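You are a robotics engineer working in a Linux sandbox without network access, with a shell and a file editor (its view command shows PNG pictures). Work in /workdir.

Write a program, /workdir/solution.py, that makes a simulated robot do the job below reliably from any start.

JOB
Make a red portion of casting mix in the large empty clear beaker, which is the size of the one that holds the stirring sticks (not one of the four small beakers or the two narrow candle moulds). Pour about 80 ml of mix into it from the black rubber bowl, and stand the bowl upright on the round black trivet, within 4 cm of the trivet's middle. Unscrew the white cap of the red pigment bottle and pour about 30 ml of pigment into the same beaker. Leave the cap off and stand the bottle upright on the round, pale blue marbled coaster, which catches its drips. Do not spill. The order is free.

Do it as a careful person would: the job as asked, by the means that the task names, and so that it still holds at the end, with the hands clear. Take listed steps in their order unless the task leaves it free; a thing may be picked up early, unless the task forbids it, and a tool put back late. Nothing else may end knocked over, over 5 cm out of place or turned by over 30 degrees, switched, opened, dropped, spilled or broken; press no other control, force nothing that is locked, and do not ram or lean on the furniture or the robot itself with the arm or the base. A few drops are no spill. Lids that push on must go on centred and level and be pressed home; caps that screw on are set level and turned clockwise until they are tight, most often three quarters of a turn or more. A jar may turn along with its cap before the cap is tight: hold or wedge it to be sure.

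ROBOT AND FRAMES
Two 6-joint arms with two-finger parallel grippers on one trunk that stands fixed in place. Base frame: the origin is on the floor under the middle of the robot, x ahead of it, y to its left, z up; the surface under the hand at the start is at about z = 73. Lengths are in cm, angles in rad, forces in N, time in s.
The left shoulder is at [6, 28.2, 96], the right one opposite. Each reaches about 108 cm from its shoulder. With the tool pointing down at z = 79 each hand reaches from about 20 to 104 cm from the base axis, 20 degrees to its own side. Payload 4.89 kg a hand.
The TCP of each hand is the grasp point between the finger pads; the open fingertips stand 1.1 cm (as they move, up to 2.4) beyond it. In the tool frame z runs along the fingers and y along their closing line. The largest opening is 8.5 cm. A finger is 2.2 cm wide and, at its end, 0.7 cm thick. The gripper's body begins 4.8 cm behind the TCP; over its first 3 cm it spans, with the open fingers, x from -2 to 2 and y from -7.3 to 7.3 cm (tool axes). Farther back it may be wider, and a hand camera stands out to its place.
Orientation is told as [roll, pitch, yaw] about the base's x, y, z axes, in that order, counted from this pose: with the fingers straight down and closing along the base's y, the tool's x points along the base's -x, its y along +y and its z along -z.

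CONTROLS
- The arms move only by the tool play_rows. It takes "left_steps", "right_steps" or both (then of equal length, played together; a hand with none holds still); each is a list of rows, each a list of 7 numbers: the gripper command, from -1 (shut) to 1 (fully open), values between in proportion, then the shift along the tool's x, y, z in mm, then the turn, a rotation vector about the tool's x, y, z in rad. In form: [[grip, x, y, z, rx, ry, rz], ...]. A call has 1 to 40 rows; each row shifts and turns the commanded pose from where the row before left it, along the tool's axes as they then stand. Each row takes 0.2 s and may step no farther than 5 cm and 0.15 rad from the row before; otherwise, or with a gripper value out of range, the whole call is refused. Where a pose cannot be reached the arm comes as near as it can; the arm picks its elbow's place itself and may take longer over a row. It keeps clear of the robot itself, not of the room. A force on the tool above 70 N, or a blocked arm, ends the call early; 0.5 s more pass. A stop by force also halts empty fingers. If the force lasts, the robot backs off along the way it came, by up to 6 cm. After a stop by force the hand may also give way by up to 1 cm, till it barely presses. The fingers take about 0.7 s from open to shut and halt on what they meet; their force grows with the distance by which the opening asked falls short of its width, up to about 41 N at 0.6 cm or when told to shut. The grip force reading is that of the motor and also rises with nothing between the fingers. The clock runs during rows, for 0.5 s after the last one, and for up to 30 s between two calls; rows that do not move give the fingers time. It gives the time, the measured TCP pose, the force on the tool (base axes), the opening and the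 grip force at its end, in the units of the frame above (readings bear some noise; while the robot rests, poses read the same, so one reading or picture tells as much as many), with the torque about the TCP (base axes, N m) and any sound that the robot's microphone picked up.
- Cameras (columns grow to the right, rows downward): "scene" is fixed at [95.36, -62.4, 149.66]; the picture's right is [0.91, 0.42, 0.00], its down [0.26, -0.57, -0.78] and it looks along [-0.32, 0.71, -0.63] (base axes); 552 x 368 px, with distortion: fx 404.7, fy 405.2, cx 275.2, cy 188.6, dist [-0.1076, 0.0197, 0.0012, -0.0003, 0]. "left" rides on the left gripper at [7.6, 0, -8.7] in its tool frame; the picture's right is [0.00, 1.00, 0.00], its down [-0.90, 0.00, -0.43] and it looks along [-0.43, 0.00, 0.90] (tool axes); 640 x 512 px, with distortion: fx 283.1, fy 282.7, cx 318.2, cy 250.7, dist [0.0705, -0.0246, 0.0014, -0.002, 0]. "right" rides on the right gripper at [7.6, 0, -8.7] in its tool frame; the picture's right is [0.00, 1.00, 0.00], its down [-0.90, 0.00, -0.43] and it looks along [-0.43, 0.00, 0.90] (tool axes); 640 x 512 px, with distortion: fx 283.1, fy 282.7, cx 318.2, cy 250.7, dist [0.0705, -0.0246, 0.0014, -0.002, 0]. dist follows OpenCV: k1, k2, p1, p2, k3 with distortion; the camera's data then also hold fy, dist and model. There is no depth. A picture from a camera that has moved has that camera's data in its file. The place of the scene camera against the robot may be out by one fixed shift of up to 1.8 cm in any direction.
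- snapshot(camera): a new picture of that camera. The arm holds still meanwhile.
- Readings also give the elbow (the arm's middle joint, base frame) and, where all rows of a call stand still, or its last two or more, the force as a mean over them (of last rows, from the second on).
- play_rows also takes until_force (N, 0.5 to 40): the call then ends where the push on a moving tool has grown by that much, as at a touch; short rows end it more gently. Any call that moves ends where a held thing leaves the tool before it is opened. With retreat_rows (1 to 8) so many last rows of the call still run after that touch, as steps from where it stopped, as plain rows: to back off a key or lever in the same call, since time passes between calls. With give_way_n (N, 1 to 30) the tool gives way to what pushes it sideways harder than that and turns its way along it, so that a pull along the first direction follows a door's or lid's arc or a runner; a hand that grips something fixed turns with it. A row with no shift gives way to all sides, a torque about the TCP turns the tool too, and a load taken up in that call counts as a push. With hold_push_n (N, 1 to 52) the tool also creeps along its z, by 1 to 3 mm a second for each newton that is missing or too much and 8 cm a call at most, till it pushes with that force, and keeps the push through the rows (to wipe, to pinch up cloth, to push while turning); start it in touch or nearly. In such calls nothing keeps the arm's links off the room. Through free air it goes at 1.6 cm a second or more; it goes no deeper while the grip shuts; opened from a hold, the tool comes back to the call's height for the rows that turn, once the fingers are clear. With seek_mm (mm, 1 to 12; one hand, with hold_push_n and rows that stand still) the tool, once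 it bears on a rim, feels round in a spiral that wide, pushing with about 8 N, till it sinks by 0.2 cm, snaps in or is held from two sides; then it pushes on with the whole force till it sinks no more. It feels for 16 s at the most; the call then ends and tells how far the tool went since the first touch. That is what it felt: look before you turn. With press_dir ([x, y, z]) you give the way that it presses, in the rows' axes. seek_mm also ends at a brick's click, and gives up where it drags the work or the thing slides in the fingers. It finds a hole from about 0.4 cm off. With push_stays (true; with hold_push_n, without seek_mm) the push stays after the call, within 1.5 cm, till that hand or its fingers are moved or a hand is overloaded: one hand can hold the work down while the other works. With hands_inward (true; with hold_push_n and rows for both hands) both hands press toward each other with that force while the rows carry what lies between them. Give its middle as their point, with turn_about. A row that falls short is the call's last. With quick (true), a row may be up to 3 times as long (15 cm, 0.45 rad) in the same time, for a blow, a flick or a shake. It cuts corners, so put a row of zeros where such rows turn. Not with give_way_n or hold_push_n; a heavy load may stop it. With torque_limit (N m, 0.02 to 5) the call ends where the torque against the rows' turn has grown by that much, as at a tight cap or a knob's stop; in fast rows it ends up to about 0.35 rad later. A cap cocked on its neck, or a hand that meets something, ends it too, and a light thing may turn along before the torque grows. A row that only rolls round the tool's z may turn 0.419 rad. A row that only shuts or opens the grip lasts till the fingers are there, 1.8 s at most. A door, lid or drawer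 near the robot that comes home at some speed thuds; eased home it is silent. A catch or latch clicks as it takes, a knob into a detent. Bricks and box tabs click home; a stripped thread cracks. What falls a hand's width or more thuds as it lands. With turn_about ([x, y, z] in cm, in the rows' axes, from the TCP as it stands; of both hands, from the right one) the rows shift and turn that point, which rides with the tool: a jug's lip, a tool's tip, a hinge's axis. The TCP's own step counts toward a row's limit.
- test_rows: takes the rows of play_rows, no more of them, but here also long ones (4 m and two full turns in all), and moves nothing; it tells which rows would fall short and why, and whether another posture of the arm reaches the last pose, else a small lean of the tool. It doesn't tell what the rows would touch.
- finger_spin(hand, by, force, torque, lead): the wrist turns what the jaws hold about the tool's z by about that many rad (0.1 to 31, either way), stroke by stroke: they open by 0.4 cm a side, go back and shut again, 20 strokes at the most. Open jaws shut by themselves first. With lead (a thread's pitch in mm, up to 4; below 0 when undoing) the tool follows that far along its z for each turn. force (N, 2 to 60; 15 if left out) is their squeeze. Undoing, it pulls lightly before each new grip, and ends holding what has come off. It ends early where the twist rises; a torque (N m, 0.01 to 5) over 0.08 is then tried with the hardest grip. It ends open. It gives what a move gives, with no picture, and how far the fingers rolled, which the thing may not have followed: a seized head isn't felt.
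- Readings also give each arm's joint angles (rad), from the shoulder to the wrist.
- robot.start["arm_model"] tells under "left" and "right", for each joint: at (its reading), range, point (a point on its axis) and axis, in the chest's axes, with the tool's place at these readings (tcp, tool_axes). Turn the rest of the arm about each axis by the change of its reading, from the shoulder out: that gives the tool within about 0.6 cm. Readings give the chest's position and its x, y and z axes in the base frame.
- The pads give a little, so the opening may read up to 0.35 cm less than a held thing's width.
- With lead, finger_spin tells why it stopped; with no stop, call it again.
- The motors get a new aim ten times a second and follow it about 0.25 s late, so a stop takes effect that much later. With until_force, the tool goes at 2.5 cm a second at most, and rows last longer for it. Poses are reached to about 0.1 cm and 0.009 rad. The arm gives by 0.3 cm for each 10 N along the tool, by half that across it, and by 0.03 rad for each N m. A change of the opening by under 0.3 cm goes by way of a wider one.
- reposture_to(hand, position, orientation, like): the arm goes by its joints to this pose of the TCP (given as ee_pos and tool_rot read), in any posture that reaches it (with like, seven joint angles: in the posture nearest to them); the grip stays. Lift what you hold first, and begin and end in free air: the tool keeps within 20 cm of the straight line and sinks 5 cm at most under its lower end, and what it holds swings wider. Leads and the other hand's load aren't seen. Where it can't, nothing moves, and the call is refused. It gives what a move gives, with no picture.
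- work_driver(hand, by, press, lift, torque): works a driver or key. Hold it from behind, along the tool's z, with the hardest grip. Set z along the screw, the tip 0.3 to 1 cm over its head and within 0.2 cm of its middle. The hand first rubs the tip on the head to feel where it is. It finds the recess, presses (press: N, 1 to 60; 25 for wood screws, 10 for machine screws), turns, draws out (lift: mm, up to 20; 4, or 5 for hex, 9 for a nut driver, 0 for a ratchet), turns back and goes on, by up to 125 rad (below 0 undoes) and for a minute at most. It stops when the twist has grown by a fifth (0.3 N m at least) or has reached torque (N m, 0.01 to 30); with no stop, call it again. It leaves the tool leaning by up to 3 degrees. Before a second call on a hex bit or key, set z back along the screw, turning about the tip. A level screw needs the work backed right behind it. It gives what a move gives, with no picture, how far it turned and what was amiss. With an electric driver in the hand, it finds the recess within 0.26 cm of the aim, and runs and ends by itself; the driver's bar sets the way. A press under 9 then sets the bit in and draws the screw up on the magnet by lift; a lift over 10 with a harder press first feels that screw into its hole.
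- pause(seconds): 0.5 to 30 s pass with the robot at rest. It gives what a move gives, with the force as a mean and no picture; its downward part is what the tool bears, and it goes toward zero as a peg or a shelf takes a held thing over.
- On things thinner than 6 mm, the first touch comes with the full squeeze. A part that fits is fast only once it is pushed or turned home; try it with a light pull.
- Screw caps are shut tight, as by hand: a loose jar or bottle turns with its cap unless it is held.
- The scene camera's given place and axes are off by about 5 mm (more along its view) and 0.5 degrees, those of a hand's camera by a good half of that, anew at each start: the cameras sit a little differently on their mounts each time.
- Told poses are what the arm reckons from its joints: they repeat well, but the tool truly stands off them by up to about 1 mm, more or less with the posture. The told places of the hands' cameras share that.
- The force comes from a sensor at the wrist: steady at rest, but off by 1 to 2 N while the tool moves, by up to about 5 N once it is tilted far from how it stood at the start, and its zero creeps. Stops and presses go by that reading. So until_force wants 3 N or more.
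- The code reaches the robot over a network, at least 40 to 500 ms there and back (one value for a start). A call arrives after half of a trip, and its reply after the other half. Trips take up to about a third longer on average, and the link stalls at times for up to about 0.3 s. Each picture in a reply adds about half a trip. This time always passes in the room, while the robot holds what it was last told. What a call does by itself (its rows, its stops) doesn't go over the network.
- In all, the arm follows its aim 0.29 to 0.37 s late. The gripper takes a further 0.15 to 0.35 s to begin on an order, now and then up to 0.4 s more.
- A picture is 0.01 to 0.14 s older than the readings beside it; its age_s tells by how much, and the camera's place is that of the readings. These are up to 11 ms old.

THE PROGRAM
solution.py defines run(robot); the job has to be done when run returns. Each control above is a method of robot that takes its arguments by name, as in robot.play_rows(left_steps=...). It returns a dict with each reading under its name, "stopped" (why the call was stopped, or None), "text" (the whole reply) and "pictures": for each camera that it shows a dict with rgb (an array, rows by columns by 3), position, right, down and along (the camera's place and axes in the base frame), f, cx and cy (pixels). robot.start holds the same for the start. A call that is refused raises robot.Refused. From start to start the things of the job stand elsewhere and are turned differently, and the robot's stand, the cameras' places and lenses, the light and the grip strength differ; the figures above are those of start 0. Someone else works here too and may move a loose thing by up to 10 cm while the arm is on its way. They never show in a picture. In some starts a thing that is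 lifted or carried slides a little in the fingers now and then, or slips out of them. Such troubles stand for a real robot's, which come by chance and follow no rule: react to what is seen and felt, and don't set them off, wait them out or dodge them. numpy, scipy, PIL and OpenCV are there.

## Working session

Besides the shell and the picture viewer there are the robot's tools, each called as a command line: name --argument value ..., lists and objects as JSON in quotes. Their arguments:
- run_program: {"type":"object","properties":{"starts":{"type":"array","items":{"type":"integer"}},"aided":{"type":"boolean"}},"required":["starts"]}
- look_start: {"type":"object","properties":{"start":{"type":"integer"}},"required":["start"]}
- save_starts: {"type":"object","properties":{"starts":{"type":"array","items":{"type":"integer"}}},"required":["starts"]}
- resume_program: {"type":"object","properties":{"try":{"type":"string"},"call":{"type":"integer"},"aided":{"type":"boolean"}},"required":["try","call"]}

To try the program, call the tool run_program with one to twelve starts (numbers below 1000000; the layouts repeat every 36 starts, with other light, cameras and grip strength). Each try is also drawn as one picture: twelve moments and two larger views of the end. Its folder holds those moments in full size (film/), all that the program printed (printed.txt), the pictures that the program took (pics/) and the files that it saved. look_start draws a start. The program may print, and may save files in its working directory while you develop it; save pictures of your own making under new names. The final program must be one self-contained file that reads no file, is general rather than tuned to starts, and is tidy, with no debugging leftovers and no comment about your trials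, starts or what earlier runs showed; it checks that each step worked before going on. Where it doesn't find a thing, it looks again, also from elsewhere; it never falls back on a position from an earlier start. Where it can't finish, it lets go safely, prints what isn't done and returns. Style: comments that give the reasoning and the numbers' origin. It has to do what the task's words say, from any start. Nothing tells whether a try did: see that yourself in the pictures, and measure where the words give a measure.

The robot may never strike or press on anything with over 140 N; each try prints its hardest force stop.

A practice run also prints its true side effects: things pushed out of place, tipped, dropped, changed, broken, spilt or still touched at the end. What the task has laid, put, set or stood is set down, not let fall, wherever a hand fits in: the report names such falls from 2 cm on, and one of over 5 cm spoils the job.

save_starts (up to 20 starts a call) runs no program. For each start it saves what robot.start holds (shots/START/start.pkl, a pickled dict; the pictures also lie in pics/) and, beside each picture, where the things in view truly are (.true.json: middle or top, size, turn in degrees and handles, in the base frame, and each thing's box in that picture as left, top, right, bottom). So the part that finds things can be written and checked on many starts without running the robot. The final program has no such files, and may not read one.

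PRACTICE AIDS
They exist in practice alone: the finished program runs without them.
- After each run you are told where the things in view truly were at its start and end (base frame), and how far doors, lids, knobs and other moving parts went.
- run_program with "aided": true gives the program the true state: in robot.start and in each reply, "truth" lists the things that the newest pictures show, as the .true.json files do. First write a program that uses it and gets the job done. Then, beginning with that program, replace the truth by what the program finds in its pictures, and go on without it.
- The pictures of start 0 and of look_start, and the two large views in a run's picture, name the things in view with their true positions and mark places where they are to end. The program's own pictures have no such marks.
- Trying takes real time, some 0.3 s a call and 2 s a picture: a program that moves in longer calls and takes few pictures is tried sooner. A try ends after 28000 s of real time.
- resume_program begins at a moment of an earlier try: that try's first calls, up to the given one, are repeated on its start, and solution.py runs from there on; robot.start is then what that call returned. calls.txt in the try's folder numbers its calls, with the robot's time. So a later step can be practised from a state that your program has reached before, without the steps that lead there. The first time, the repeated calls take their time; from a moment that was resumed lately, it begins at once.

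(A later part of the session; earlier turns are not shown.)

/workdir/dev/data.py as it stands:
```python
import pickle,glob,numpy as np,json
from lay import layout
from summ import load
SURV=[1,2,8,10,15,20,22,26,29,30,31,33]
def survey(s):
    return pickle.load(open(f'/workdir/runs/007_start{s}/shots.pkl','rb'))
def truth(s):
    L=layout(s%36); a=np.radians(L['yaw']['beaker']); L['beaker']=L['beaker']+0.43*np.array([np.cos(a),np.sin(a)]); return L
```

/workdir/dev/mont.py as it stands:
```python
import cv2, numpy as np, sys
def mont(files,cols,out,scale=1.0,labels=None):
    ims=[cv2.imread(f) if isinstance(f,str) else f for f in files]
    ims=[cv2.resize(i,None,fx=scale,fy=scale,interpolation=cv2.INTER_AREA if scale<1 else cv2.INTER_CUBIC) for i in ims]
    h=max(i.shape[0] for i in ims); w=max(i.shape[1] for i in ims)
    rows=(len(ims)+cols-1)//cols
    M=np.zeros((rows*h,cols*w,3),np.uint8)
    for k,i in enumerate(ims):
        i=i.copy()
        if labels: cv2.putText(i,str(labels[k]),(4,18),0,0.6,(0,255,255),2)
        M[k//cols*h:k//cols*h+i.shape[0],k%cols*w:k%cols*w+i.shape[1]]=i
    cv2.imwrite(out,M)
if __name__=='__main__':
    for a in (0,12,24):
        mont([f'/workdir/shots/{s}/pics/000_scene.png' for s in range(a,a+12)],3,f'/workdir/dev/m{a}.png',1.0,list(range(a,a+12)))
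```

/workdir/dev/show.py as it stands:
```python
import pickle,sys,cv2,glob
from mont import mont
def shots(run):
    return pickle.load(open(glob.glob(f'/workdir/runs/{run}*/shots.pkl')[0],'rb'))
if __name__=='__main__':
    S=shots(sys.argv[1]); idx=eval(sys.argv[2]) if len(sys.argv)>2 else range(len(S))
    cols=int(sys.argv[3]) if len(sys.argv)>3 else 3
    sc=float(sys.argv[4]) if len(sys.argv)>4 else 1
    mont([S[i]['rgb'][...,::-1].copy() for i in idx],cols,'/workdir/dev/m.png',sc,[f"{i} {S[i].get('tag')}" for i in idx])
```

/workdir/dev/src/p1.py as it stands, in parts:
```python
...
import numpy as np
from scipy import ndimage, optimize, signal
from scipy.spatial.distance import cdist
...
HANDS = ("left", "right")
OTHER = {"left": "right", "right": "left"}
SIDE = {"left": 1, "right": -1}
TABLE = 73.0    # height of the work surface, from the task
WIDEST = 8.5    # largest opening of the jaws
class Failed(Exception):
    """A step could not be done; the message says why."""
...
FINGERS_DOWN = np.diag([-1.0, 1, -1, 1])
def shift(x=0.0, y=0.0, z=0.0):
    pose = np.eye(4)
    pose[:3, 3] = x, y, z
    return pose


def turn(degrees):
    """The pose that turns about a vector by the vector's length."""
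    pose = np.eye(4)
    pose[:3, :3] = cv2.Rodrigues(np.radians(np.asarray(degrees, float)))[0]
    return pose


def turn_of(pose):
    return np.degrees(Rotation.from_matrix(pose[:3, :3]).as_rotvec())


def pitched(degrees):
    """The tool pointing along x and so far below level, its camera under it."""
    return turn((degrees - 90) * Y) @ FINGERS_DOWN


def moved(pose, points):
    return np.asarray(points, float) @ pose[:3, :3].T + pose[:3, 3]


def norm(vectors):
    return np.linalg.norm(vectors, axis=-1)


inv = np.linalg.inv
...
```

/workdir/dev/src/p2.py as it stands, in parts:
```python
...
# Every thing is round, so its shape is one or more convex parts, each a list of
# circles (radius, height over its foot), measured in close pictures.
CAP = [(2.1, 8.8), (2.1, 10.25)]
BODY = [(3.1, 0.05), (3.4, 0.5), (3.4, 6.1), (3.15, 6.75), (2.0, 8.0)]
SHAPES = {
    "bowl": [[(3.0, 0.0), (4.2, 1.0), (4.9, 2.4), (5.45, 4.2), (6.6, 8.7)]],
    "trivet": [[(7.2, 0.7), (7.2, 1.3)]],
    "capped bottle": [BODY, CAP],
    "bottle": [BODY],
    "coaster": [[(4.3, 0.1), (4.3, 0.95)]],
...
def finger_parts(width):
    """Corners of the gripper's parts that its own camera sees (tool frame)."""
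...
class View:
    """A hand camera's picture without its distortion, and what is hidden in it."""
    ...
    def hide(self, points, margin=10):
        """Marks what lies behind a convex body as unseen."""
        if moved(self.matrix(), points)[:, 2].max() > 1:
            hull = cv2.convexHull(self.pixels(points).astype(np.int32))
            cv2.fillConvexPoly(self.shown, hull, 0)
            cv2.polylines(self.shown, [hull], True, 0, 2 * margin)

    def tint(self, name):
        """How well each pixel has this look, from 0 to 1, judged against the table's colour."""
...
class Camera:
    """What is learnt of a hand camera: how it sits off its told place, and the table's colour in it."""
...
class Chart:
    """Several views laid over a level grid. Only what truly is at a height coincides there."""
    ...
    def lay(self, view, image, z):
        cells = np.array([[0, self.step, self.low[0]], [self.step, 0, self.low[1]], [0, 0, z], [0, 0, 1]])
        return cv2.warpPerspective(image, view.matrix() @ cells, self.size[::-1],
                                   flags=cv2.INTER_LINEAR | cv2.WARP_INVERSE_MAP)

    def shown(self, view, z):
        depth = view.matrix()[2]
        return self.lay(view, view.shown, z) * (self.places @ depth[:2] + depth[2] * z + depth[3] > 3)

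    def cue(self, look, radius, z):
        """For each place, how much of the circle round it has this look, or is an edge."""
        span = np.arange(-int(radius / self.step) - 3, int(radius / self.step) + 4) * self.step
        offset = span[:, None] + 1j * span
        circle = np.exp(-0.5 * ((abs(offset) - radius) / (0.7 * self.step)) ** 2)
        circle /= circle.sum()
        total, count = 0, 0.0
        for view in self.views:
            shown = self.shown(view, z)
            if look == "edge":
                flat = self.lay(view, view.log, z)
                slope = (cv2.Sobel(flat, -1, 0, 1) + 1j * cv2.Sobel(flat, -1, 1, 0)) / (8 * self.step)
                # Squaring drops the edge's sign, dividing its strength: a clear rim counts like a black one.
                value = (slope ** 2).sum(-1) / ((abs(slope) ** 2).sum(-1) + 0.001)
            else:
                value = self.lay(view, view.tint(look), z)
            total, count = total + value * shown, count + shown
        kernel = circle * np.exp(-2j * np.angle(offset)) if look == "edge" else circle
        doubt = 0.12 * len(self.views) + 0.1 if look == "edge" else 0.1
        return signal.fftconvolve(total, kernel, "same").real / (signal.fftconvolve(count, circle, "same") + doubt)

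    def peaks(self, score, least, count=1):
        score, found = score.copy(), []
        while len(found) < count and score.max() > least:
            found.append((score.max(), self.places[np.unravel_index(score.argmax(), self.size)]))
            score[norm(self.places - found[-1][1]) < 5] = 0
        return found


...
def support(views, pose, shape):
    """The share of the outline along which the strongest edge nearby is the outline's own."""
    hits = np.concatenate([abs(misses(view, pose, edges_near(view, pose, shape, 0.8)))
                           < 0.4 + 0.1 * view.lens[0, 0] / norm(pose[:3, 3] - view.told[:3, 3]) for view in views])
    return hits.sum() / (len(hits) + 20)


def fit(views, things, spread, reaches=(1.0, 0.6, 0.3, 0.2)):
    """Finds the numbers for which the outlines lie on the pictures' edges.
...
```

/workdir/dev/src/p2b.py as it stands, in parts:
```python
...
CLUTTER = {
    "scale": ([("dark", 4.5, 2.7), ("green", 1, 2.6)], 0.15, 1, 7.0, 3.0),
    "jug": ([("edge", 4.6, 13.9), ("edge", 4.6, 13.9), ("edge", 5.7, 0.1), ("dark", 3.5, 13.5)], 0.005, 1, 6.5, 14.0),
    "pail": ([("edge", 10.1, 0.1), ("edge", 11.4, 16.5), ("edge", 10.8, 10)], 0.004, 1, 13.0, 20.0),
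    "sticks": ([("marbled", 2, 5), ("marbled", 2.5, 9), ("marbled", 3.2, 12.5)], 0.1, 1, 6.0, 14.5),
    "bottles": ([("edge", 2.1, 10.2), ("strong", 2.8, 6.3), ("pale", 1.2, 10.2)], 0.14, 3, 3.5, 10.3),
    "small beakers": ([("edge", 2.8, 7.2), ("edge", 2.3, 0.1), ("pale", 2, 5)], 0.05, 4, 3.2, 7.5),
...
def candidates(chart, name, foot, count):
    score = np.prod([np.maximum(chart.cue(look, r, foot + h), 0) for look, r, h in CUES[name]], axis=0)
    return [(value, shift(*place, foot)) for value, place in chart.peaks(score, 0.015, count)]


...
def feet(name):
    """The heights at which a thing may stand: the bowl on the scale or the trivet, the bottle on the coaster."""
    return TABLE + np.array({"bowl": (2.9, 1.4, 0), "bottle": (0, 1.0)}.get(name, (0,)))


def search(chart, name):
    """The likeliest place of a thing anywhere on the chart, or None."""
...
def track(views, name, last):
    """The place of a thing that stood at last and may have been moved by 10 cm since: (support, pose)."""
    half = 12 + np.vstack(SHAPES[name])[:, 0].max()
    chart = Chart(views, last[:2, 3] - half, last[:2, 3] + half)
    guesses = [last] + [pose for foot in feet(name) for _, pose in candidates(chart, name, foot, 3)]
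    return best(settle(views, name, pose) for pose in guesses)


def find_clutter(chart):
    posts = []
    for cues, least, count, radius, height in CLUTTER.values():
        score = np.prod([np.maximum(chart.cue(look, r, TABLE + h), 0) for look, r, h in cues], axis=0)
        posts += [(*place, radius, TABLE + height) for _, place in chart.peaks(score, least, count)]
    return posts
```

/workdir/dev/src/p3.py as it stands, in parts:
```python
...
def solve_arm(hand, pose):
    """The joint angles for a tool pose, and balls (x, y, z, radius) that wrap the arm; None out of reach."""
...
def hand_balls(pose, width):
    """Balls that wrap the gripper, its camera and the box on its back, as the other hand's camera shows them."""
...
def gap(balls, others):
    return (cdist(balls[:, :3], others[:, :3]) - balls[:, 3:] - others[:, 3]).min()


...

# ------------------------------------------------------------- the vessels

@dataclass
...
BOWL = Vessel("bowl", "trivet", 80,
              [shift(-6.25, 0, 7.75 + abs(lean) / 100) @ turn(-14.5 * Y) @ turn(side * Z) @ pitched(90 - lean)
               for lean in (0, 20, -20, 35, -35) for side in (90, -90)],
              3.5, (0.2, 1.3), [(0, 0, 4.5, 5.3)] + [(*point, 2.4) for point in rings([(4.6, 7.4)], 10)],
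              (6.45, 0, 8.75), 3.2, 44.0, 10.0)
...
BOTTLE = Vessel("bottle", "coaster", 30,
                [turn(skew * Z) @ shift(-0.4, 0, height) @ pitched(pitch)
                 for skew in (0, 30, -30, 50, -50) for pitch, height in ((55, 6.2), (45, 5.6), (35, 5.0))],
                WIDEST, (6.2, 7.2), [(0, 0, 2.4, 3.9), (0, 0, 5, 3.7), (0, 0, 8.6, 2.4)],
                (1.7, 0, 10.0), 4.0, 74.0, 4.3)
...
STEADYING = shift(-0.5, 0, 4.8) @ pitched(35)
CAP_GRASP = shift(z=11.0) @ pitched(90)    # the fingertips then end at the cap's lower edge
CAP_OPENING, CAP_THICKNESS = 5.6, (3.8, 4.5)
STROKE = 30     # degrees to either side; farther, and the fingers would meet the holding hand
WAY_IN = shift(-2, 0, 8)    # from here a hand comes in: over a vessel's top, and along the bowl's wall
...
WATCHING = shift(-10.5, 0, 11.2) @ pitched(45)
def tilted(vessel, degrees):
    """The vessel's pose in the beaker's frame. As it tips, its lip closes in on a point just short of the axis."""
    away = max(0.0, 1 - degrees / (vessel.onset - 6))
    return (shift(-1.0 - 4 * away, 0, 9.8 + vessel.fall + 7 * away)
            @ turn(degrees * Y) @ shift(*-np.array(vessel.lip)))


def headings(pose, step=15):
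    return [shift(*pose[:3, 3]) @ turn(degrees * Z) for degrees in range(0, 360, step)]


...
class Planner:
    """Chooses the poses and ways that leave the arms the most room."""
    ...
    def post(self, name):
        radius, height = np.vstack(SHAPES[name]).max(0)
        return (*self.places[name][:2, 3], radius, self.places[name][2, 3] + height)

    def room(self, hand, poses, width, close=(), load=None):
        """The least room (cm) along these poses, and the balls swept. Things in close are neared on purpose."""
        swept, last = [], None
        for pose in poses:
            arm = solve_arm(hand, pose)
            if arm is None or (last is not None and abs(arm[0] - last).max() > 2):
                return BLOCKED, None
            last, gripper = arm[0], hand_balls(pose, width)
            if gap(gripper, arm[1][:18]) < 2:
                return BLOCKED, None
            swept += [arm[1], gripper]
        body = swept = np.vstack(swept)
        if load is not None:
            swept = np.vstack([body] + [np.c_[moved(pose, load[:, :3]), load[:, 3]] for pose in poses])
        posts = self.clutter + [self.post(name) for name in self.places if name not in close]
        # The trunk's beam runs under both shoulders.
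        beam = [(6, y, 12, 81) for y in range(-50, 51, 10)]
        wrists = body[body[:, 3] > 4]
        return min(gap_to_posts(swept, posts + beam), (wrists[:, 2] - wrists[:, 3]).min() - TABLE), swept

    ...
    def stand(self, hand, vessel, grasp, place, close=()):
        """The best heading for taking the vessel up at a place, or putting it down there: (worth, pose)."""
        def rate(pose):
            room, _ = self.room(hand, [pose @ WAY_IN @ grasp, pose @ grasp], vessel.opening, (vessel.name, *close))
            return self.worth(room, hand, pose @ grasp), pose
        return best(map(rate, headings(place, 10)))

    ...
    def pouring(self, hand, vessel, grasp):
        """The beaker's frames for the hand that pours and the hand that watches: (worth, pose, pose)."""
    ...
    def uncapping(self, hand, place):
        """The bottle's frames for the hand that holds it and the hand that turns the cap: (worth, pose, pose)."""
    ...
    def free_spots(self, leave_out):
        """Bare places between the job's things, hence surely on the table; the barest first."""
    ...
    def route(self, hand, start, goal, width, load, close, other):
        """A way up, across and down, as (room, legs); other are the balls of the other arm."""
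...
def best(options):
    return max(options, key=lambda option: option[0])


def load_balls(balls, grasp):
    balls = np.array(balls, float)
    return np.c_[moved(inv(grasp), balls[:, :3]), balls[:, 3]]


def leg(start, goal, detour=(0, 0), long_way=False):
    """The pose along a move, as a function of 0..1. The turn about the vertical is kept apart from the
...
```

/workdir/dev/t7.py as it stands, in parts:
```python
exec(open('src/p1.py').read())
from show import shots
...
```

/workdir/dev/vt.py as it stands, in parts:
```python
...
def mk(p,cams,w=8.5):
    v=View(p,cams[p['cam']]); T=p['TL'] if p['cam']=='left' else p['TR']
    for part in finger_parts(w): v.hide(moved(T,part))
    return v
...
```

```bash
cd /workdir/dev; python3 - <<'E'
s=open('src/p2b.py').read()
s=s.replace("0.005, 1, 6.5, 14.0","0.02, 1, 6.5, 14.0").replace("0.004, 1, 13.0, 20.0","0.008, 1, 13.0, 20.0").replace("0.1, 1, 6.0, 14.5","0.17, 3, 6.0, 14.5").replace("0.14, 3, 3.5","0.2, 3, 3.5").replace("0.15, 1, 7.0, 3.0","0.25, 1, 7.0, 3.0")
open('src/p2b.py','w').write(s)
s=open('src/p2.py').read()
a=s.index('        total, count = 0, 0.0'); b=s.index('    def peaks')
s=s[:a]+'''        kernels = [circle * wave(2 * np.angle(offset)) for wave in (np.cos, np.sin)] if look == "edge" else [circle]
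        totals, count = np.zeros((len(kernels), *self.size), np.float32), np.zeros(self.size, np.float32)
        for view in self.views:
            if look == "edge":
                # Doubling the angle drops an edge's sign and dividing drops its strength, down to that of
                # the grain: so a clear rim counts like a black one.
                flat = self.lay(view, view.log, z)
                dx, dy = (cv2.Sobel(flat, -1, *order, scale=1 / (8 * self.step)) for order in ((0, 1), (1, 0)))
                xx, yy, xy = (cv2.transform(a * b, np.ones((1, 3))) for a, b in ((dx, dx), (dy, dy), (dx, dy)))
                values = np.array([xx - yy, 2 * xy]) / (xx + yy + 0.001)
            else:
                values = self.lay(view, view.tint(look), z)
            shown = self.shown(view, z)
            totals += values * shown
            count += shown
        # The extra count keeps a chance match in a single view's corner from winning.
        doubt = 0.1 + 0.12 * len(self.views) * (look == "edge")
        return (sum(cv2.filter2D(total, -1, kernel) for total, kernel in zip(totals, kernels))
                / (cv2.filter2D(count, -1, circle) + doubt))

'''+s[b:]
s=s.replace('''        return self.lay(view, view.shown, z) * (self.places @ depth[:2] + depth[2] * z + depth[3] > 3)''','''        ahead = depth[0] * self.places[:, :1, 0] + depth[2] * z + depth[3] > 3 - depth[1] * self.places[:1, :, 1]
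        return self.lay(view, view.shown, z) * ahead''')
s=s.replace('"bottle": [BODY],','"bottle": [BODY, NECK],').replace("BODY = [","NECK = [(1.8, 8.5), (1.8, 10.0)]\nBODY = [")
open('src/p2.py','w').write(s)
s=open('src/p1.py').read().replace("from scipy import ndimage, optimize, signal","from scipy import ndimage"); open('src/p1.py','w').write(s)
s=open('src/p3.py').read()
s=s.replace('''# ------------------------------------------------------------- the vessels
''','''def arm_balls(hand, pose, width):
    arm = solve_arm(hand, pose)
    return np.vstack([hand_balls(pose, width)] + ([arm[1]] if arm else []))


# An idle arm waits high up on its own side.
PARKED = {hand: shift(45, 50 * SIDE[hand], 107) @ pitched(90) for hand in HANDS}
PARKED_BALLS = {hand: arm_balls(hand, PARKED[hand], WIDEST) for hand in HANDS}


# ------------------------------------------------------------- the vessels
''')
s=s.replace('''(wrists[:, 2] - wrists[:, 3]).min() - TABLE), swept''','''(wrists[:, 2] - wrists[:, 3]).min() - TABLE,
                   gap(swept, PARKED_BALLS[OTHER[hand]]) - 1), swept''')
open('src/p3.py','w').write(s)
E
cat > src/p4.py <<'E'


# ------------------------------------------------------------------ moving

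# Paces as (cm, degrees) a row.
FAST, CARRYING, CAREFUL, FEELING = (4.5, 8.0), (3.0, 6.0), (1.5, 3.0), (0.15, 1.0)


def steps(way, pace):
    """Poses for the rows of a move. It starts and ends at half pace, so that liquid does not slosh."""
    nudges = [inv(way(part)) @ way(part + 0.01) for part in (0, 0.5, 0.99)]
    length = 100 * max(max(norm(nudge[:3, 3]) / pace[0], norm(turn_of(nudge)) / pace[1]) for nudge in nudges)
    if length < 0.01:
        return []
    shares = np.cumsum([0.5] + [1] * int(length) + [0.5])
    return [way(part) for part in shares / shares[-1]]


class Arms:
    """The robot, in poses instead of rows."""

    def __init__(self, robot):
        self.robot, self.reply = robot, robot.start
        self.opening = dict.fromkeys(HANDS, WIDEST)    # what the jaws were last told

    def pose(self, hand):
        pose = shift(*self.reply[f"{hand}_ee_pos"])
        pose[:3, :3] = Rotation.from_euler("xyz", self.reply[f"{hand}_tool_rot"]).as_matrix()
        return pose @ FINGERS_DOWN

    def width(self, hand):
        return self.reply[f"{hand}_grip_width"]

    def balls(self, hand):
        return arm_balls(hand, self.pose(hand), self.width(hand))

    def play(self, paths, settle=0, start=None, **options):
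        """Takes each hand through its poses, then lets it settle for some rows. Returns why it stopped, if it did.

        Rows count from the commanded pose. In free air that is the measured one; else give it as start."""
        count = max(map(len, paths.values())) + settle
        rows = {}
        for hand, path in paths.items():
            poses = [self.pose(hand) if start is None else start, *path]
            poses += poses[-1:] * (count - len(path))
            nudges = [inv(a) @ b for a, b in zip(poses, poses[1:])]
            rows[f"{hand}_steps"] = [np.r_[2 * self.opening[hand] / WIDEST - 1, 10 * nudge[:3, 3],
                                           np.radians(turn_of(nudge))].tolist() for nudge in nudges]
        for first in range(0, count, 40):
            self.reply = self.robot.play_rows(**{key: part[first:first + 40] for key, part in rows.items()}, **options)
            if self.reply["stopped"]:
                return self.reply["stopped"]
        return None

    def follow(self, paths, settle=2, **options):
        """Like play, for a move that has to get to its end."""
        stopped = self.play(paths, settle, **options)
        if stopped:
            raise Failed(f"a move was stopped: {stopped}")
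        for hand, path in paths.items():
            if path:
                miss = inv(path[-1]) @ self.pose(hand)
                if norm(miss[:3, 3]) > 1.2 or norm(turn_of(miss)) > 4:
                    raise Failed(f"the {hand} hand did not get to its pose")

    def move(self, hand, *goals, pace=CAREFUL, **options):
        starts = (self.pose(hand), *goals)
        self.follow({hand: [pose for a, b in zip(starts, goals) for pose in steps(leg(a, b), pace)]}, **options)

    def jaws(self, hand, opening):
        self.opening[hand] = opening
        self.play({hand: []}, settle=1)

    def force(self, hand, seconds=0.5):
        self.reply = self.robot.pause(seconds=seconds)
        return np.array(self.reply[f"{hand}_mean force"])


# ----------------------------------------------------------------- the job

# Stops (x, y, heading) of the left hand for looking the bench over; the right hand mirrors them. Together
# they show every place within reach in two pictures or more.
SURVEY = [(36, 20, -25), (48, 36, 40), (64, 14, 0), (84, 16, 25), (82, 32, -70)]
SEEN = 0.42     # the support from which a thing counts as seen in one close picture


class Job:
    def __init__(self, robot):
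        self.arms, self.planner = Arms(robot), Planner()
        self.places = self.planner.places
        self.cameras = {hand: Camera(np.eye(4)) for hand in HANDS}
        self.held = {}         # hand -> (vessel, the tool's pose in the vessel's frame)
        self.poured = set()

    # -- looking

    def look(self, hand):
        view = View(self.arms.robot.snapshot(camera=hand)["pictures"][hand], self.cameras[hand])
        for part in finger_parts(self.arms.width(hand)):
            view.hide(moved(self.arms.pose(hand), part))
        return view

    def survey(self, height=105):
        """Looks the whole bench over with both hands, and learns on the way how their cameras sit."""
        views = []
        for x, y, heading in SURVEY:
            self.both({hand: shift(x, y * side, height) @ turn(heading * side * Z) @ pitched(90)
                       for hand, side in SIDE.items()})
            views += [self.look(hand) for hand in HANDS]
        self.both(PARKED)
        for camera in self.cameras.values():
            seen = np.vstack([view.rgb[view.shown > 0][::16] for view in views if view.camera is camera])
            camera.grey = np.percentile(seen, 60, axis=0).astype(np.float32)
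        chart = Chart(views, (12, -75), (122, 75), 0.3)
        marks = {name: search(chart, name) for name in ("trivet", "bowl", "capped bottle", "coaster")}
        marks = {name: pose for name, pose in marks.items() if pose is not None}

        def things(numbers):
            for camera, six in zip(self.cameras.values(), numbers[:12].reshape(2, 6)):
                camera.mount = shift(*six[:3]) @ turn(six[3:])
            return [(shift(*by) @ marks[name], SHAPES[name]) for name, by in zip(marks, numbers[12:].reshape(-1, 2))]
        # The task gives the mounts' errors as about 0.3 cm and 0.3 degrees.
        fit(views, things, [0.3] * 12 + [1] * 2 * len(marks))
        for name in ("trivet", "bowl", "capped bottle", "coaster", "beaker"):
            self.places[name] = search(chart, name)
            if self.places[name] is None:
                raise Failed(f"the {name} was not found")
        known = np.array([self.planner.post(name) for name in self.places])
        self.planner.clutter = [post for post in find_clutter(chart)
                                if (norm(known[:, :2] - post[:2]) > known[:, 2]).all()]
        self.planner.clutter.append((*self.places["bowl"][:2, 3], 8.5, self.places["bowl"][2, 3]))

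    def relocate(self, hand, name):
        """Looks where a thing stands now. Returns how far that is from where it stood, or None if it is not seen."""
        share, pose = track([self.look(hand)], name, self.places[name])
        if share < SEEN:
            return None
        distance = norm((pose - self.places[name])[:3, 3])
        self.places[name] = pose
        return distance

    def regauge(self, hand):
        """Looks how the vessel lies in the fingers: it settles as they shut, and it may slide."""
        vessel, grasp = self.held[hand]
        tool = self.arms.pose(hand)
        shape, views = SHAPES[vessel.name], [self.look(hand)]
        pose = fit(views, lambda by: [(tool @ shift(*by[:3]) @ turn(by[3:]) @ inv(grasp), shape)],
                   [0.5, 0.15, 0.5, 3, 5, 3], (1.0, 0.6, 0.3, 0.15))[0]
        if support(views, pose, shape) > SEEN:
            self.held[hand] = vessel, inv(pose) @ tool
        return self.held[hand][1]

    # -- getting about

    def both(self, goals):
        self.arms.follow({hand: steps(leg(self.arms.pose(hand), goals[hand]), FAST) for hand in HANDS}, settle=1)

    def travel(self, hand, goal, close=()):
        load, pace = None, FAST
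        if hand in self.held:
            vessel, grasp = self.held[hand]
            load, pace, close = load_balls(vessel.balls, grasp), CARRYING, (*close, vessel.name)
        room, legs = self.planner.route(hand, self.arms.pose(hand), goal, self.arms.width(hand), load, close,
                                        self.arms.balls(OTHER[hand]))
        if room < -0.5:
            raise Failed(f"the {hand} hand has no free way")
        self.arms.follow({hand: [pose for way in legs for pose in steps(way, pace)]})

    def park(self, hand):
        if norm((self.arms.pose(hand) - PARKED[hand])[:3, 3]) > 2:
            self.travel(hand, PARKED[hand])

    # -- taking and putting

    def choose_grasp(self, vessel, place, pour):
        """The hand and grasp with which the vessel can be taken, poured from and put down at the place."""
        options = []
        for rank, grasp in enumerate(vessel.grasps):
            for hand in HANDS:
                worths = [self.planner.stand(hand, vessel, grasp, at)[0] for at in (self.places[vessel.name], place)]
                if pour and min(worths) > 0:
                    worths.append(self.planner.pouring(hand, vessel, grasp)[0])
                options.append((min(worths) + 0.05 * np.mean(worths) - 0.05 * rank, hand, grasp))
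            if best(options)[0] > 2.5:
                break
        worth, hand, grasp = best(options)
        if worth < 0:
            raise Failed(f"no hand has room to handle the {vessel.name}")
        return hand, grasp

    def pick(self, hand, vessel, grasp):
        self.park(OTHER[hand])
        self.arms.opening[hand] = vessel.opening
        for _ in range(4):
            _, frame = self.planner.stand(hand, vessel, grasp, self.places[vessel.name])
            self.travel(hand, frame @ WAY_IN @ grasp, (vessel.name,))
            distance = self.relocate(hand, vessel.name)
            if distance is None:
                raise Failed(f"the {vessel.name} is not where it stood")
            if distance < 1.5:
                break
        frame[:3, 3] = self.places[vessel.name][:3, 3]
        self.arms.move(hand, frame @ WAY_IN @ grasp, frame @ grasp)
        self.arms.jaws(hand, 0)
        if not vessel.thickness[0] < self.arms.width(hand) < vessel.thickness[1]:
            raise Failed(f"the jaws missed the {vessel.name}")
        self.held[hand] = vessel, grasp
        self.arms.move(hand, shift(z=4) @ frame @ grasp, pace=(1.0, 3.0))

    def put(self, hand, rest):
        vessel, grasp = self.held[hand]
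        for _ in range(4):
            top = shift(*self.places[rest][:2, 3], self.planner.post(rest)[3])
            _, frame = self.planner.stand(hand, vessel, grasp, top)
            self.travel(hand, shift(z=1) @ frame @ WAY_IN @ grasp)
            distance = self.relocate(hand, rest)
            if distance is None or distance < 1.5:
                break
        frame[:2, 3] = self.places[rest][:2, 3]
        grasp = self.regauge(hand)
        self.arms.move(hand, shift(z=1.2) @ frame @ grasp)
        self.lower(hand, 3.0)
        self.arms.jaws(hand, vessel.opening)
        del self.held[hand]
        self.places[vessel.name] = frame
        self.arms.move(hand, frame @ WAY_IN @ grasp)
        self.relocate(hand, vessel.name)

    def lower(self, hand, depth):
        pose = self.arms.pose(hand)
        if not self.arms.play({hand: steps(leg(pose, shift(z=-depth) @ pose), FEELING)}, until_force=4):
            raise Failed("nothing was felt under what was to be put down")

    # -- pouring

    def pour(self, hand):
        vessel, grasp = self.held[hand]
        watcher = OTHER[hand]
        for _ in range(4):
            worth, frame, seat = self.planner.pouring(hand, vessel, grasp)
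            if worth < -0.5:
                raise Failed("there is no room to pour")
            self.park(watcher)
            self.travel(hand, frame @ tilted(vessel, 0) @ grasp, ("beaker",))
            grasp = self.regauge(hand)
            self.travel(watcher, shift(z=10) @ seat @ WATCHING)
            distance = self.relocate(watcher, "beaker")
            if distance is not None and distance < 1.5:
                self.arms.move(watcher, seat @ WATCHING, pace=CARRYING)
                distance = self.relocate(watcher, "beaker")
            if distance is None:
                raise Failed("the beaker is not where it stood")
            if distance < 1.5:
                break
        frame[:3, 3] = self.places["beaker"][:3, 3]

        def tip(first, last, per_row):
            angles = np.linspace(first, last, int(abs(last - first) / per_row) + 2)[1:]
            self.arms.follow({hand: [frame @ tilted(vessel, angle) @ grasp for angle in angles]})
        self.arms.move(hand, frame @ tilted(vessel, 0) @ grasp, settle=0)
        angle = vessel.onset - 6
        tip(0, angle, 2.5)
        self.look(watcher); self.look(hand)
        n = vessel.portion / vessel.ml_per_degree
        for goal in vessel.onset + n * np.array([0, .3, .6, .8, 1]):
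            tip(angle, goal, 0.5)
            angle = goal
            self.arms.force(hand, 2.5)
            self.look(watcher)
        self.look(hand)
        tip(angle, vessel.onset - 6, 2.0)
        self.arms.force(hand, 1.5)
        self.look(watcher)
        tip(vessel.onset - 6, 0, 3.0)
        self.poured.add(vessel.name)
        self.park(watcher)

    def serve(self, vessel):
        hand, grasp = self.choose_grasp(vessel, shift(z=1) @ self.places[vessel.rest], True)
        self.pick(hand, vessel, grasp)
        self.pour(hand)
        self.put(hand, vessel.rest)

    # -- the cap

    def uncap(self):
        name = "capped bottle"
        for _ in range(4):
            worth, frame, turned, holder = best((*self.planner.uncapping(hand, self.places[name]), hand)
                                                for hand in HANDS)
            if worth < 0:
                raise Failed("no room to uncap")
            hand = OTHER[holder]
            self.park(hand)
            self.arms.opening[holder] = WIDEST
            self.travel(holder, frame @ WAY_IN @ STEADYING, (name,))
            distance = self.relocate(holder, name)
            if distance is None:
                raise Failed("the bottle is not where it stood")
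            if distance < 1.5:
                break
        frame[:3, 3] = turned[:3, 3] = self.places[name][:3, 3]
        self.arms.move(holder, frame @ WAY_IN @ STEADYING, frame @ STEADYING)
        self.arms.jaws(holder, 0)
        if not BOTTLE.thickness[0] < self.arms.width(holder) < BOTTLE.thickness[1]:
            raise Failed("the jaws missed the bottle")
        back, forth = (turned @ turn(degrees * Z) @ CAP_GRASP for degrees in (-STROKE, STROKE))
        self.arms.opening[hand] = CAP_OPENING
        self.travel(hand, shift(z=12) @ back)
        self.look(hand)
        self.arms.move(hand, back)
        free = self.arms.force(hand)
        for stroke in range(12):
            self.arms.jaws(hand, 0)
            if not CAP_THICKNESS[0] < self.arms.width(hand) < CAP_THICKNESS[1]:
                raise Failed("the jaws missed the cap")
            pulled = shift(z=0.5) @ forth
            self.arms.follow({hand: steps(leg(back, forth), FAST) + [pulled]}, start=back, settle=0)
            if self.arms.force(hand)[2] - free[2] > -2:
                break
            self.arms.play({hand: [forth]}, start=pulled)
            self.arms.jaws(hand, CAP_OPENING)
            self.arms.move(hand, back, pace=FAST)
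        else:
            raise Failed("the cap did not come off")
        self.arms.move(hand, shift(z=12) @ forth)
        self.places["bottle"] = self.places.pop(name)
        self.look(hand)
        options = []
        for spot in self.planner.free_spots(None)[:30]:
            for pose in headings(spot, 45):
                tool = pose @ shift(z=2.25) @ pitched(90)
                room, swept = self.planner.room(hand, [shift(z=12) @ tool, tool], CAP_OPENING)
                if room > 0:
                    room = min(room, gap(swept, self.arms.balls(holder)) - 2)
                    options.append((self.planner.worth(room, hand, tool) - 0.003 * norm(tool[:2, 3] - frame[:2, 3])
                                    + 0.02 * min(25, norm((tool - self.places["beaker"])[:2, 3])), tool))
        tool = best(options)[1]
        self.travel(hand, shift(z=1.2) @ tool)
        self.lower(hand, 2.5)
        self.arms.jaws(hand, CAP_OPENING)
        self.park(hand)
        self.planner.clutter.append((*tool[:2, 3], 2.1, TABLE + 1.6))
        self.arms.jaws(holder, WIDEST)
        self.arms.move(holder, frame @ WAY_IN @ STEADYING)
        self.arms.opening[hand] = WIDEST


def run(robot):
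    job = Job(robot)
    job.survey()
    job.serve(BOWL)
    job.uncap()
    job.serve(BOTTLE)
    for hand in HANDS:
        job.park(hand)
E
cat > src/dbg.py <<'E'


# ======== development wrapper (not part of the final file)
import pickle, time, traceback, functools
_LOG=[]; _JOB=[None]; _TRUTH=[None]
def _f(x):
    if isinstance(x,np.ndarray):
        if x.shape==(4,4): return 'P'+str(x[:3,3].round(2).tolist())+str(turn_of(x).round(1).tolist())
        return str(x.round(2).tolist()) if x.size<13 else 'arr'
    if isinstance(x,(float,np.floating)): return f'{x:.2f}'
    if isinstance(x,(tuple,list)): return '('+' '.join(_f(y) for y in x[:8])+')'
    if isinstance(x,(str,int,bool,type(None),np.bool_)): return str(x)
    return getattr(x,'name','')
def _trace(owner,name,enter=False):
    f=getattr(owner,name) if owner else globals()[name]
    @functools.wraps(f)
    def g(*a,**k):
        t=lambda: _JOB[0].arms.reply['clock']
        if enter: print(f'{t():.0f} > {name}',_f(a)); return f(*a,**k)
        r=f(*a,**k); print(f'{t():.0f}   {name}',_f(a),'->',_f(r)); return r
    if owner: setattr(owner,name,g)
    else: globals()[name]=g
_init=Job.__init__
def _i(self,robot): _init(self,robot); _JOB[0]=self
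Job.__init__=_i
class _Proxy:
    def __init__(s,r): s._r=r; s.start=r.start; s.Refused=r.Refused
    def __getattr__(s,n):
        f=getattr(s._r,n)
        def g(**k):
            r=f(**k); j=_JOB[0]
            if n=='snapshot':
                c=k['camera']; p=dict(r['pictures'][c]); st=[x.name for x in traceback.extract_stack() if x.name not in('g','look','<listcomp>','<module>')]
                p.update(cam=c,tag='/'.join(st[-2:]),TL=j.arms.pose('left'),TR=j.arms.pose('right'),w={h:j.arms.width(h) for h in HANDS},truth=r.get('truth'),clock=j.arms.reply['clock'],
                  places={a:b.copy() for a,b in j.places.items()},held={h:(v[0].name,v[1]) for h,v in j.held.items()},mount={h:(x.mount,x.grey) for h,x in j.cameras.items()})
                _LOG.append(p)
                if r.get('truth'):
                    t=r['truth']; t=t['things'] if isinstance(t,dict) else t
                    if 'survey' not in p['tag']: print('      pic',len(_LOG)-1,p['tag'],[(x['name'][:6],x.get('centre') or x.get('top'),x.get('tilt')) for x in t if x['name'] in('rubber mixing bowl','large beaker','trivet','blue marbled coaster','red pigment cap')]+[(x['centre'],x.get('tilt')) for x in t if x['name']=='pigment bottle'][:1])
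            elif n!='test_rows':
                if r.get('stopped'): print('      STOP',r['stopped'],[_f(np.array(r[h+'_ee_pos'])) for h in HANDS])
                for line in r['text'].split('\n'):
                    if any(w in line for w in('reach','sound','heard','slip','meet')): print('      TEXT',line[:300])
            return r
        return g
for _o,_n in ((Job,'relocate'),(Job,'regauge'),(Job,'choose_grasp'),(None,'track'),(Arms,'force'),(None,'search')): _trace(_o,_n)
for _n in ('survey','pick','put','pour','uncap'): _trace(Job,_n,True)
_run=run
def run(robot):
    try: _run(_Proxy(robot))
    except Exception: print(traceback.format_exc()[-700:])
    pickle.dump(_LOG,open('shots.pkl','wb'))
    print('\n'*60,'END',_JOB[0].arms.reply['clock'])
E
cat > build.sh <<'E'
#!/bin/sh
cd /workdir/dev/src; cat p1.py p2.py p2b.py p3.py p4.py > ../sol.py
if [ "$1" = final ]; then cp ../sol.py /workdir/solution.py; else cat ../sol.py dbg.py > /workdir/solution.py; fi
python3 -c "import sys; sys.dont_write_bytecode=True; sys.path.insert(0,'/workdir'); import solution"
E
chmod +x build.sh; ./build.sh
```

```text
(no output)
```

run_program --starts '[0,4]' --aided true

```text
start 0: the program ran to its end; ended at 50 s after 25 calls; force stops 0; side effects: mixing bowl is still touched; picture: runs/008_start0/film.png
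truly, at the start (base frame, cm): rubber mixing bowl middle [82.2, -9.6, 80.3], turned -88.0 degrees; large beaker middle [46.7, 10.5, 77.9], turned -138.0 degrees; trivet top [45.7, -23.3, 74.4], turned 38.0 degrees; pigment bottle middle [77.0, 6.2, 78.0], turned -132.0 degrees; blue marbled coaster middle [94.3, 16.6, 73.5], turned 16.0 degrees; blue pigment cap middle [72.5, 31.5, 82.5], turned -95.0 degrees; yellow pigment cap middle [72.0, 21.5, 82.5], turned -80.0 degrees; pigment bottle middle [72.5, 31.5, 78.0], turned -95.0 degrees; trivet middle [45.7, -23.3, 73.7], turned 38.0 degrees; pigment bottle middle [72.0, 21.5, 78.0], turned -80.0 degrees; small beaker middle [70.0, 40.8, 76.7], turned -80.0 degrees; red pigment cap middle [77.0, 6.2, 82.5], turned -132.0 degrees; small beaker middle [79.9, 39.8, 76.7], turned -65.0 degrees; power button middle [71.8, -14.4, 74.8], slid to -0.0 (shut 0.0, open 0.1); tare button middle [73.4, -14.7, 75.1], slid to -0.0 (shut 0.0, open 0.1); small beaker middle [71.1, 48.8, 76.7], turned -105.0 degrees
truly, at the end (base frame, cm): rubber mixing bowl middle [56.7, 16.3, 88.5], turned 162.0 degrees; large beaker middle [46.7, 10.5, 77.9], turned -138.0 degrees; trivet top [45.7, -23.3, 74.4], turned 38.0 degrees; pigment bottle middle [77.0, 6.2, 78.0], turned -132.0 degrees; blue marbled coaster middle [94.3, 16.6, 73.5], turned 16.0 degrees; yellow pigment cap middle [72.0, 21.5, 82.5], turned -80.0 degrees; pigment bottle middle [72.0, 21.5, 78.0], turned -80.0 degrees; blue pigment cap middle [72.5, 31.5, 82.5], turned -95.0 degrees; pigment bottle middle [72.5, 31.5, 78.0], turned -95.0 degrees; red pigment cap middle [77.0, 6.2, 82.5], turned -132.0 degrees; small beaker middle [70.0, 40.8, 76.7], turned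 -80.0 degrees; small beaker middle [79.9, 39.8, 76.7], turned -65.0 degrees; timer button middle [71.5, -5.6, 74.8], slid to -0.0 (shut 0.0, open 0.1); unit button middle [73.1, -5.2, 75.1], slid to -0.0 (shut 0.0, open 0.1); small beaker middle [71.1, 48.8, 76.7], turned -105.0 degrees; small beaker middle [80.5, 48.3, 76.7], turned -90.0 degrees
truly, parts that move: power button slides from 0 (shut) to 1 (open) mm: -0 at the start, -0 to -0 on the way, -0 at the end; tare button slides from 0 (shut) to 1 (open) mm: -0 at the start, -0 to -0 on the way, -0 at the end; timer button slides from 0 (shut) to 1 (open) mm: -0 at the start, -0 to -0 on the way, -0 at the end; unit button slides from 0 (shut) to 1 (open) mm: -0 at the start, -0 to -0 on the way, -0 at the end
()
18   search ( trivet) -> P[45.61, -23.01, 73.0][0.0, 0.0, 0.0]
18   search ( bowl) -> P[82.13, -9.45, 75.9][0.0, 0.0, 0.0]
18   search ( capped bottle) -> P[76.97, 6.41, 73.0][0.0, 0.0, 0.0]
18   search ( coaster) -> P[94.45, 16.98, 73.0][0.0, 0.0, 0.0]
18   search ( trivet) -> P[45.63, -23.25, 73.0][0.0, 0.0, 0.0]
18   search ( bowl) -> P[82.19, -9.6, 75.9][0.0, 0.0, 0.0]
18   search ( capped bottle) -> P[76.99, 6.29, 73.0][0.0, 0.0, 0.0]
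18   search ( coaster) -> P[94.33, 16.67, 73.0][0.0, 0.0, 0.0]
18   search ( beaker) -> P[46.42, 10.39, 73.0][0.0, 0.0, 0.0]
18   choose_grasp ( bowl P[45.63, -23.25, 74.0][0.0, 0.0, 0.0] True) -> (right P[-6.25, 0.0, 7.75][-119.6, 119.6, -15.2])
18 > pick ( right bowl P[-6.25, 0.0, 7.75][-119.6, 119.6, -15.2])
      pic 10 pick/relocate [('rubber', [82.2, -9.6, 80.3], 0), ('large ', [46.7, 10.5, 77.9], 0), ('trivet', [45.7, -23.3, 74.4], None), ('blue m', [94.3, 16.6, 73.5], 0), ('red pi', [77.0, 6.2, 82.5], 0), ([77.0, 6.2, 78.0], 0)]
33   track (() bowl P[82.19, -9.6, 75.9][0.0, 0.0, 0.0]) -> (0.71 P[82.15, -9.56, 75.9][0.0, 0.0, 0.0])
33   relocate ( right bowl) -> 0.06
40 > pour ( right)
      pic 11 pour/regauge [('rubber', [56.7, 16.3, 88.4], 1), ('large ', [46.7, 10.5, 77.9], 0), ('trivet', [45.7, -23.3, 74.4], None), ('blue m', [94.3, 16.6, 73.5], 0), ('red pi', [77.0, 6.2, 82.5], 0), ([77.0, 6.2, 78.0], 0)]
47   regauge ( right) -> P[-6.3, -0.02, 7.65][-118.8, 119.7, -17.6]
      pic 12 pour/relocate [('rubber', [56.7, 16.3, 88.5], 1), ('large ', [46.7, 10.5, 77.9], 0), ('trivet', [45.7, -23.3, 74.4], None), ('blue m', [94.3, 16.6, 73.5], 0), ('red pi', [77.0, 6.2, 82.5], 0), ([77.0, 6.2, 78.0], 0)]
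50   track (() beaker P[46.42, 10.39, 73.0][0.0, 0.0, 0.0]) -> (0.42 P[46.41, 10.3, 73.0][0.0, 0.0, 0.0])
50   relocate ( left beaker) -> None
Traceback (most recent call last):
  File "solution.py", line 1045, in run
    try: _run(_Proxy(robot))
         ~~~~^^^^^^^^^^^^^^^
  File "solution.py", line 991, in run
    job.serve(BOWL)
    ~~~~~~~~~^^^^^^
  File "solution.py", line 920, in serve
    self.pour(hand)
    ~~~~~~~~~^^^^^^
  File "solution.py", line 1014, in g
    if enter: print(f'{t():.0f} > {name}',_f(a)); return f(*a,**k)
                                                         ~^^^^^^^^
  File "solution.py", line 891, in pour
    raise Failed("the beaker is not where it stood")
<run_path>.Failed: the beaker is not where it stood





























































 END 50.1

start 4: the program ran to its end; ended at 18 s after 16 calls; force stops 0; side effects: none; picture: runs/008_start4/film.png
truly, at the start (base frame, cm): rubber mixing bowl middle [82.2, -4.6, 80.3], turned -88.0 degrees; large beaker middle [57.7, -2.6, 77.9], turned 74.0 degrees; trivet top [57.2, -33.0, 74.4], turned 37.0 degrees; pigment bottle middle [72.5, 9.6, 78.0], turned -43.0 degrees; blue marbled coaster middle [95.6, 29.6, 73.5], turned 97.0 degrees; blue pigment cap middle [72.5, 36.5, 82.5], turned -95.0 degrees; yellow pigment cap middle [72.0, 26.5, 82.5], turned -80.0 degrees; pigment bottle middle [72.5, 36.5, 78.0], turned -95.0 degrees; small beaker middle [70.0, 45.8, 76.7], turned -80.0 degrees; pigment bottle middle [72.0, 26.5, 78.0], turned -80.0 degrees; small beaker middle [79.9, 44.8, 76.7], turned -65.0 degrees; small beaker middle [71.1, 53.8, 76.7], turned -105.0 degrees; red pigment cap middle [72.5, 9.6, 82.5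], turned -43.0 degrees; small beaker middle [80.5, 53.3, 76.7], turned -90.0 degrees; trivet middle [57.2, -33.0, 73.7], turned 37.0 degrees; stirring stick middle [72.8, -36.2, 80.4], turned -143.0 degrees
truly, at the end (base frame, cm): rubber mixing bowl middle [82.2, -4.6, 80.3], turned -88.0 degrees; large beaker middle [57.7, -2.6, 77.9], turned 74.0 degrees; trivet top [57.2, -33.0, 74.4], turned 37.0 degrees; pigment bottle middle [72.5, 9.6, 78.0], turned -43.0 degrees; blue marbled coaster middle [95.6, 29.6, 73.5], turned 97.0 degrees; trivet middle [57.2, -33.0, 73.7], turned 37.0 degrees; stirring stick middle [71.8, -38.9, 80.4], turned -81.0 degrees; stirring stick middle [72.4, -40.3, 80.4], turned -50.0 degrees; blue pigment cap middle [72.5, 36.5, 82.5], turned -95.0 degrees; pillar candle mould middle [70.0, -49.0, 78.0], turned -90.0 degrees; stirring stick middle [71.9, -37.5, 80.4], turned -111.0 degrees; stirring stick middle [73.5, -41.1, 80.4], turned -21.0 degrees; small beaker middle [70.0, 45.8, 76.7], turned -80.0 degrees; small beaker middle [71.1, 53.8, 76.7], turned -105.0 degrees; stirring stick middle [72.8, -36.2, 80.4], turned -143.0 degrees; stirring stick middle [74.9, -41.2, 80.4], turned 8.0 degrees
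truly, parts that move: power button slides from 0 (shut) to 1 (open) mm: -0 at the start, -0 to -0 on the way, -0 at the end; tare button slides from 0 (shut) to 1 (open) mm: -0 at the start, -0 to -0 on the way, -0 at the end; timer button slides from 0 (shut) to 1 (open) mm: -0 at the start, -0 to -0 on the way, -0 at the end; unit button slides from 0 (shut) to 1 (open) mm: -0 at the start, -0 to -0 on the way, -0 at the end
0 > survey ()
18   search ( trivet) -> P[57.35, -32.78, 73.0][0.0, 0.0, 0.0]
18   search ( bowl) -> None
18   search ( capped bottle) -> None
18   search ( coaster) -> None
18   search ( trivet) -> P[57.19, -33.0, 73.0][0.0, 0.0, 0.0]
18   search ( bowl) -> P[82.15, -4.72, 75.9][0.0, 0.0, 0.0]
18   search ( capped bottle) -> None
Traceback (most recent call last):
  File "solution.py", line 1045, in run
    try: _run(_Proxy(robot))
         ~~~~^^^^^^^^^^^^^^^
  File "solution.py", line 990, in run
    job.survey()
    ~~~~~~~~~~^^
  File "solution.py", line 1014, in g
    if enter: print(f'{t():.0f} > {name}',_f(a)); return f(*a,**k)
                                                         ~^^^^^^^^
  File "solution.py", line 766, in survey
    raise Failed(f"the {name} was not found")
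<run_path>.Failed: the capped bottle was not found





























































 END 18.3
```

```bash
cd /workdir/dev; python3 show.py 008_start0 "[10,11,12]" 3 0.8; python3 - <<'E'
s=open('src/dbg.py').read()
s=s.replace("_LOG=[];","_OUT=open('log.txt','w') if __name__!='solution' else None\ndef print(*a): _OUT.write(' '.join(map(str,a))+'\\n'); _OUT.flush()\n_LOG=[];").replace("print('\\n'*60,'END'","print('END'")
open('src/dbg.py','w').write(s)
E
```

```text
(no output)
```

View /workdir/dev/m.png

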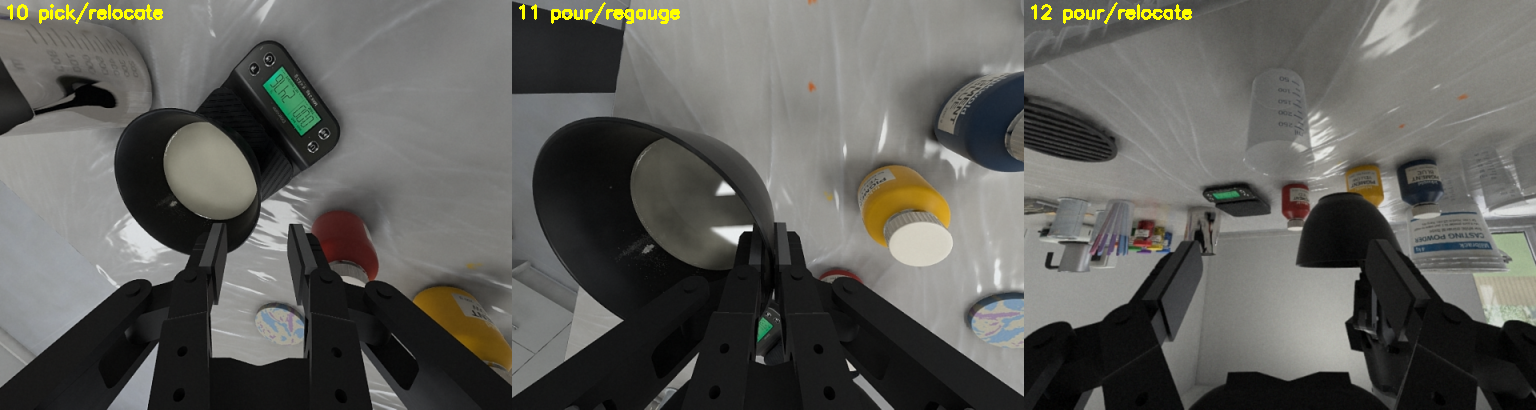

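```bash
cd /workdir/dev; python3 - <<'E'
s=open('src/p4.py').read()
s=s.replace('''        marks = {name: search(chart, name) for name in ("trivet", "bowl", "capped bottle", "coaster")}
        marks = {name: pose for name, pose in marks.items() if pose is not None}
''','''        marks = {name: pose for name in ("trivet", "bowl", "capped bottle", "coaster")
                 for _, pose in candidates(chart, name, feet(name)[0], 1)}
''').replace("[1] * 2 * len(marks))","[1] * 2 * len(marks), (1.5, 1.0, 0.6, 0.3, 0.2))").replace("SEEN = 0.42","SEEN = 0.3")
open('src/p4.py','w').write(s)
E
./build.sh
cat >> vt.py <<'E'
def logged(run):
    S=shots(run); V=[]; cams={h:Camera(*S[-1]['mount'][h]) for h in HANDS}
    for p in S:
        v=mk(p,cams,p['w'][p['cam']]); v.p=p; V.append(v)
    return V,cams
def tru(p,name):
    t=p['truth']; t=t['things'] if isinstance(t,dict) else t
    n={'bowl':'rubber mixing bowl','beaker':'large beaker','trivet':'trivet','coaster':'blue marbled coaster','bottle':'pigment bottle','capped bottle':'pigment bottle'}[name]
    x=[x for x in t if x['name']==n][0]; c=np.array((x.get('centre') or x.get('top'))[:2]); a=np.radians(x['yaw'])
    return c+(0.43*np.array([np.cos(a),np.sin(a)]) if name=='beaker' else 0)
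E
cat > t16.py <<'E'
from vt import *
V,cams=logged('008_start4')
for c in cams.values(): c.mount=np.eye(4)
t=time.time();chart = Chart(V, (12, -75), (122, 75), 0.3)
marks = {name: pose for name in ("trivet", "bowl", "capped bottle", "coaster") for _, pose in candidates(chart, name, feet(name)[0], 1)}
print([[round(float(a),2) for a,_ in candidates(chart, name, feet(name)[0], 2)] for name in marks])
def things(numbers):
    for camera, six in zip(cams.values(), numbers[:12].reshape(2, 6)):
        camera.mount = shift(*six[:3]) @ turn(six[3:])
    return [(shift(*by) @ marks[name], SHAPES[name]) for name, by in zip(marks, numbers[12:].reshape(-1, 2))]
R=fit(V, things, [0.3] * 12 + [1] * 2 * len(marks),(1.5,1,.6,.3,.2))
print([np.r_[c.mount[:3,3],turn_of(c.mount)].round(2).tolist() for c in cams.values()])
for n in list(marks)+['beaker']:
    P=search(chart,n); print(n,(P[:2,3]-tru(V[0].p,n)).round(2),support(V,P,SHAPES[n]))
find_clutter(chart); print(time.time()-t)
E
python3 t16.py
```

```text
Traceback (most recent call last):
  File "/workdir/dev/t16.py", line 5, in <module>
    marks = {name: pose for name in ("trivet", "bowl", "capped bottle", "coaster") for _, pose in candidates(chart, name, feet(name)[0], 1)}
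                                                                                                  ~~~~~~~~~~^^^^^^^^^^^^^^^^^^^^^^^^^^^^^^^
  File "<string>", line 26, in candidates
  File "<string>", line 136, in cue
  File "<string>", line 71, in tint
TypeError: unsupported operand type(s) for /: 'float' and 'NoneType'
```

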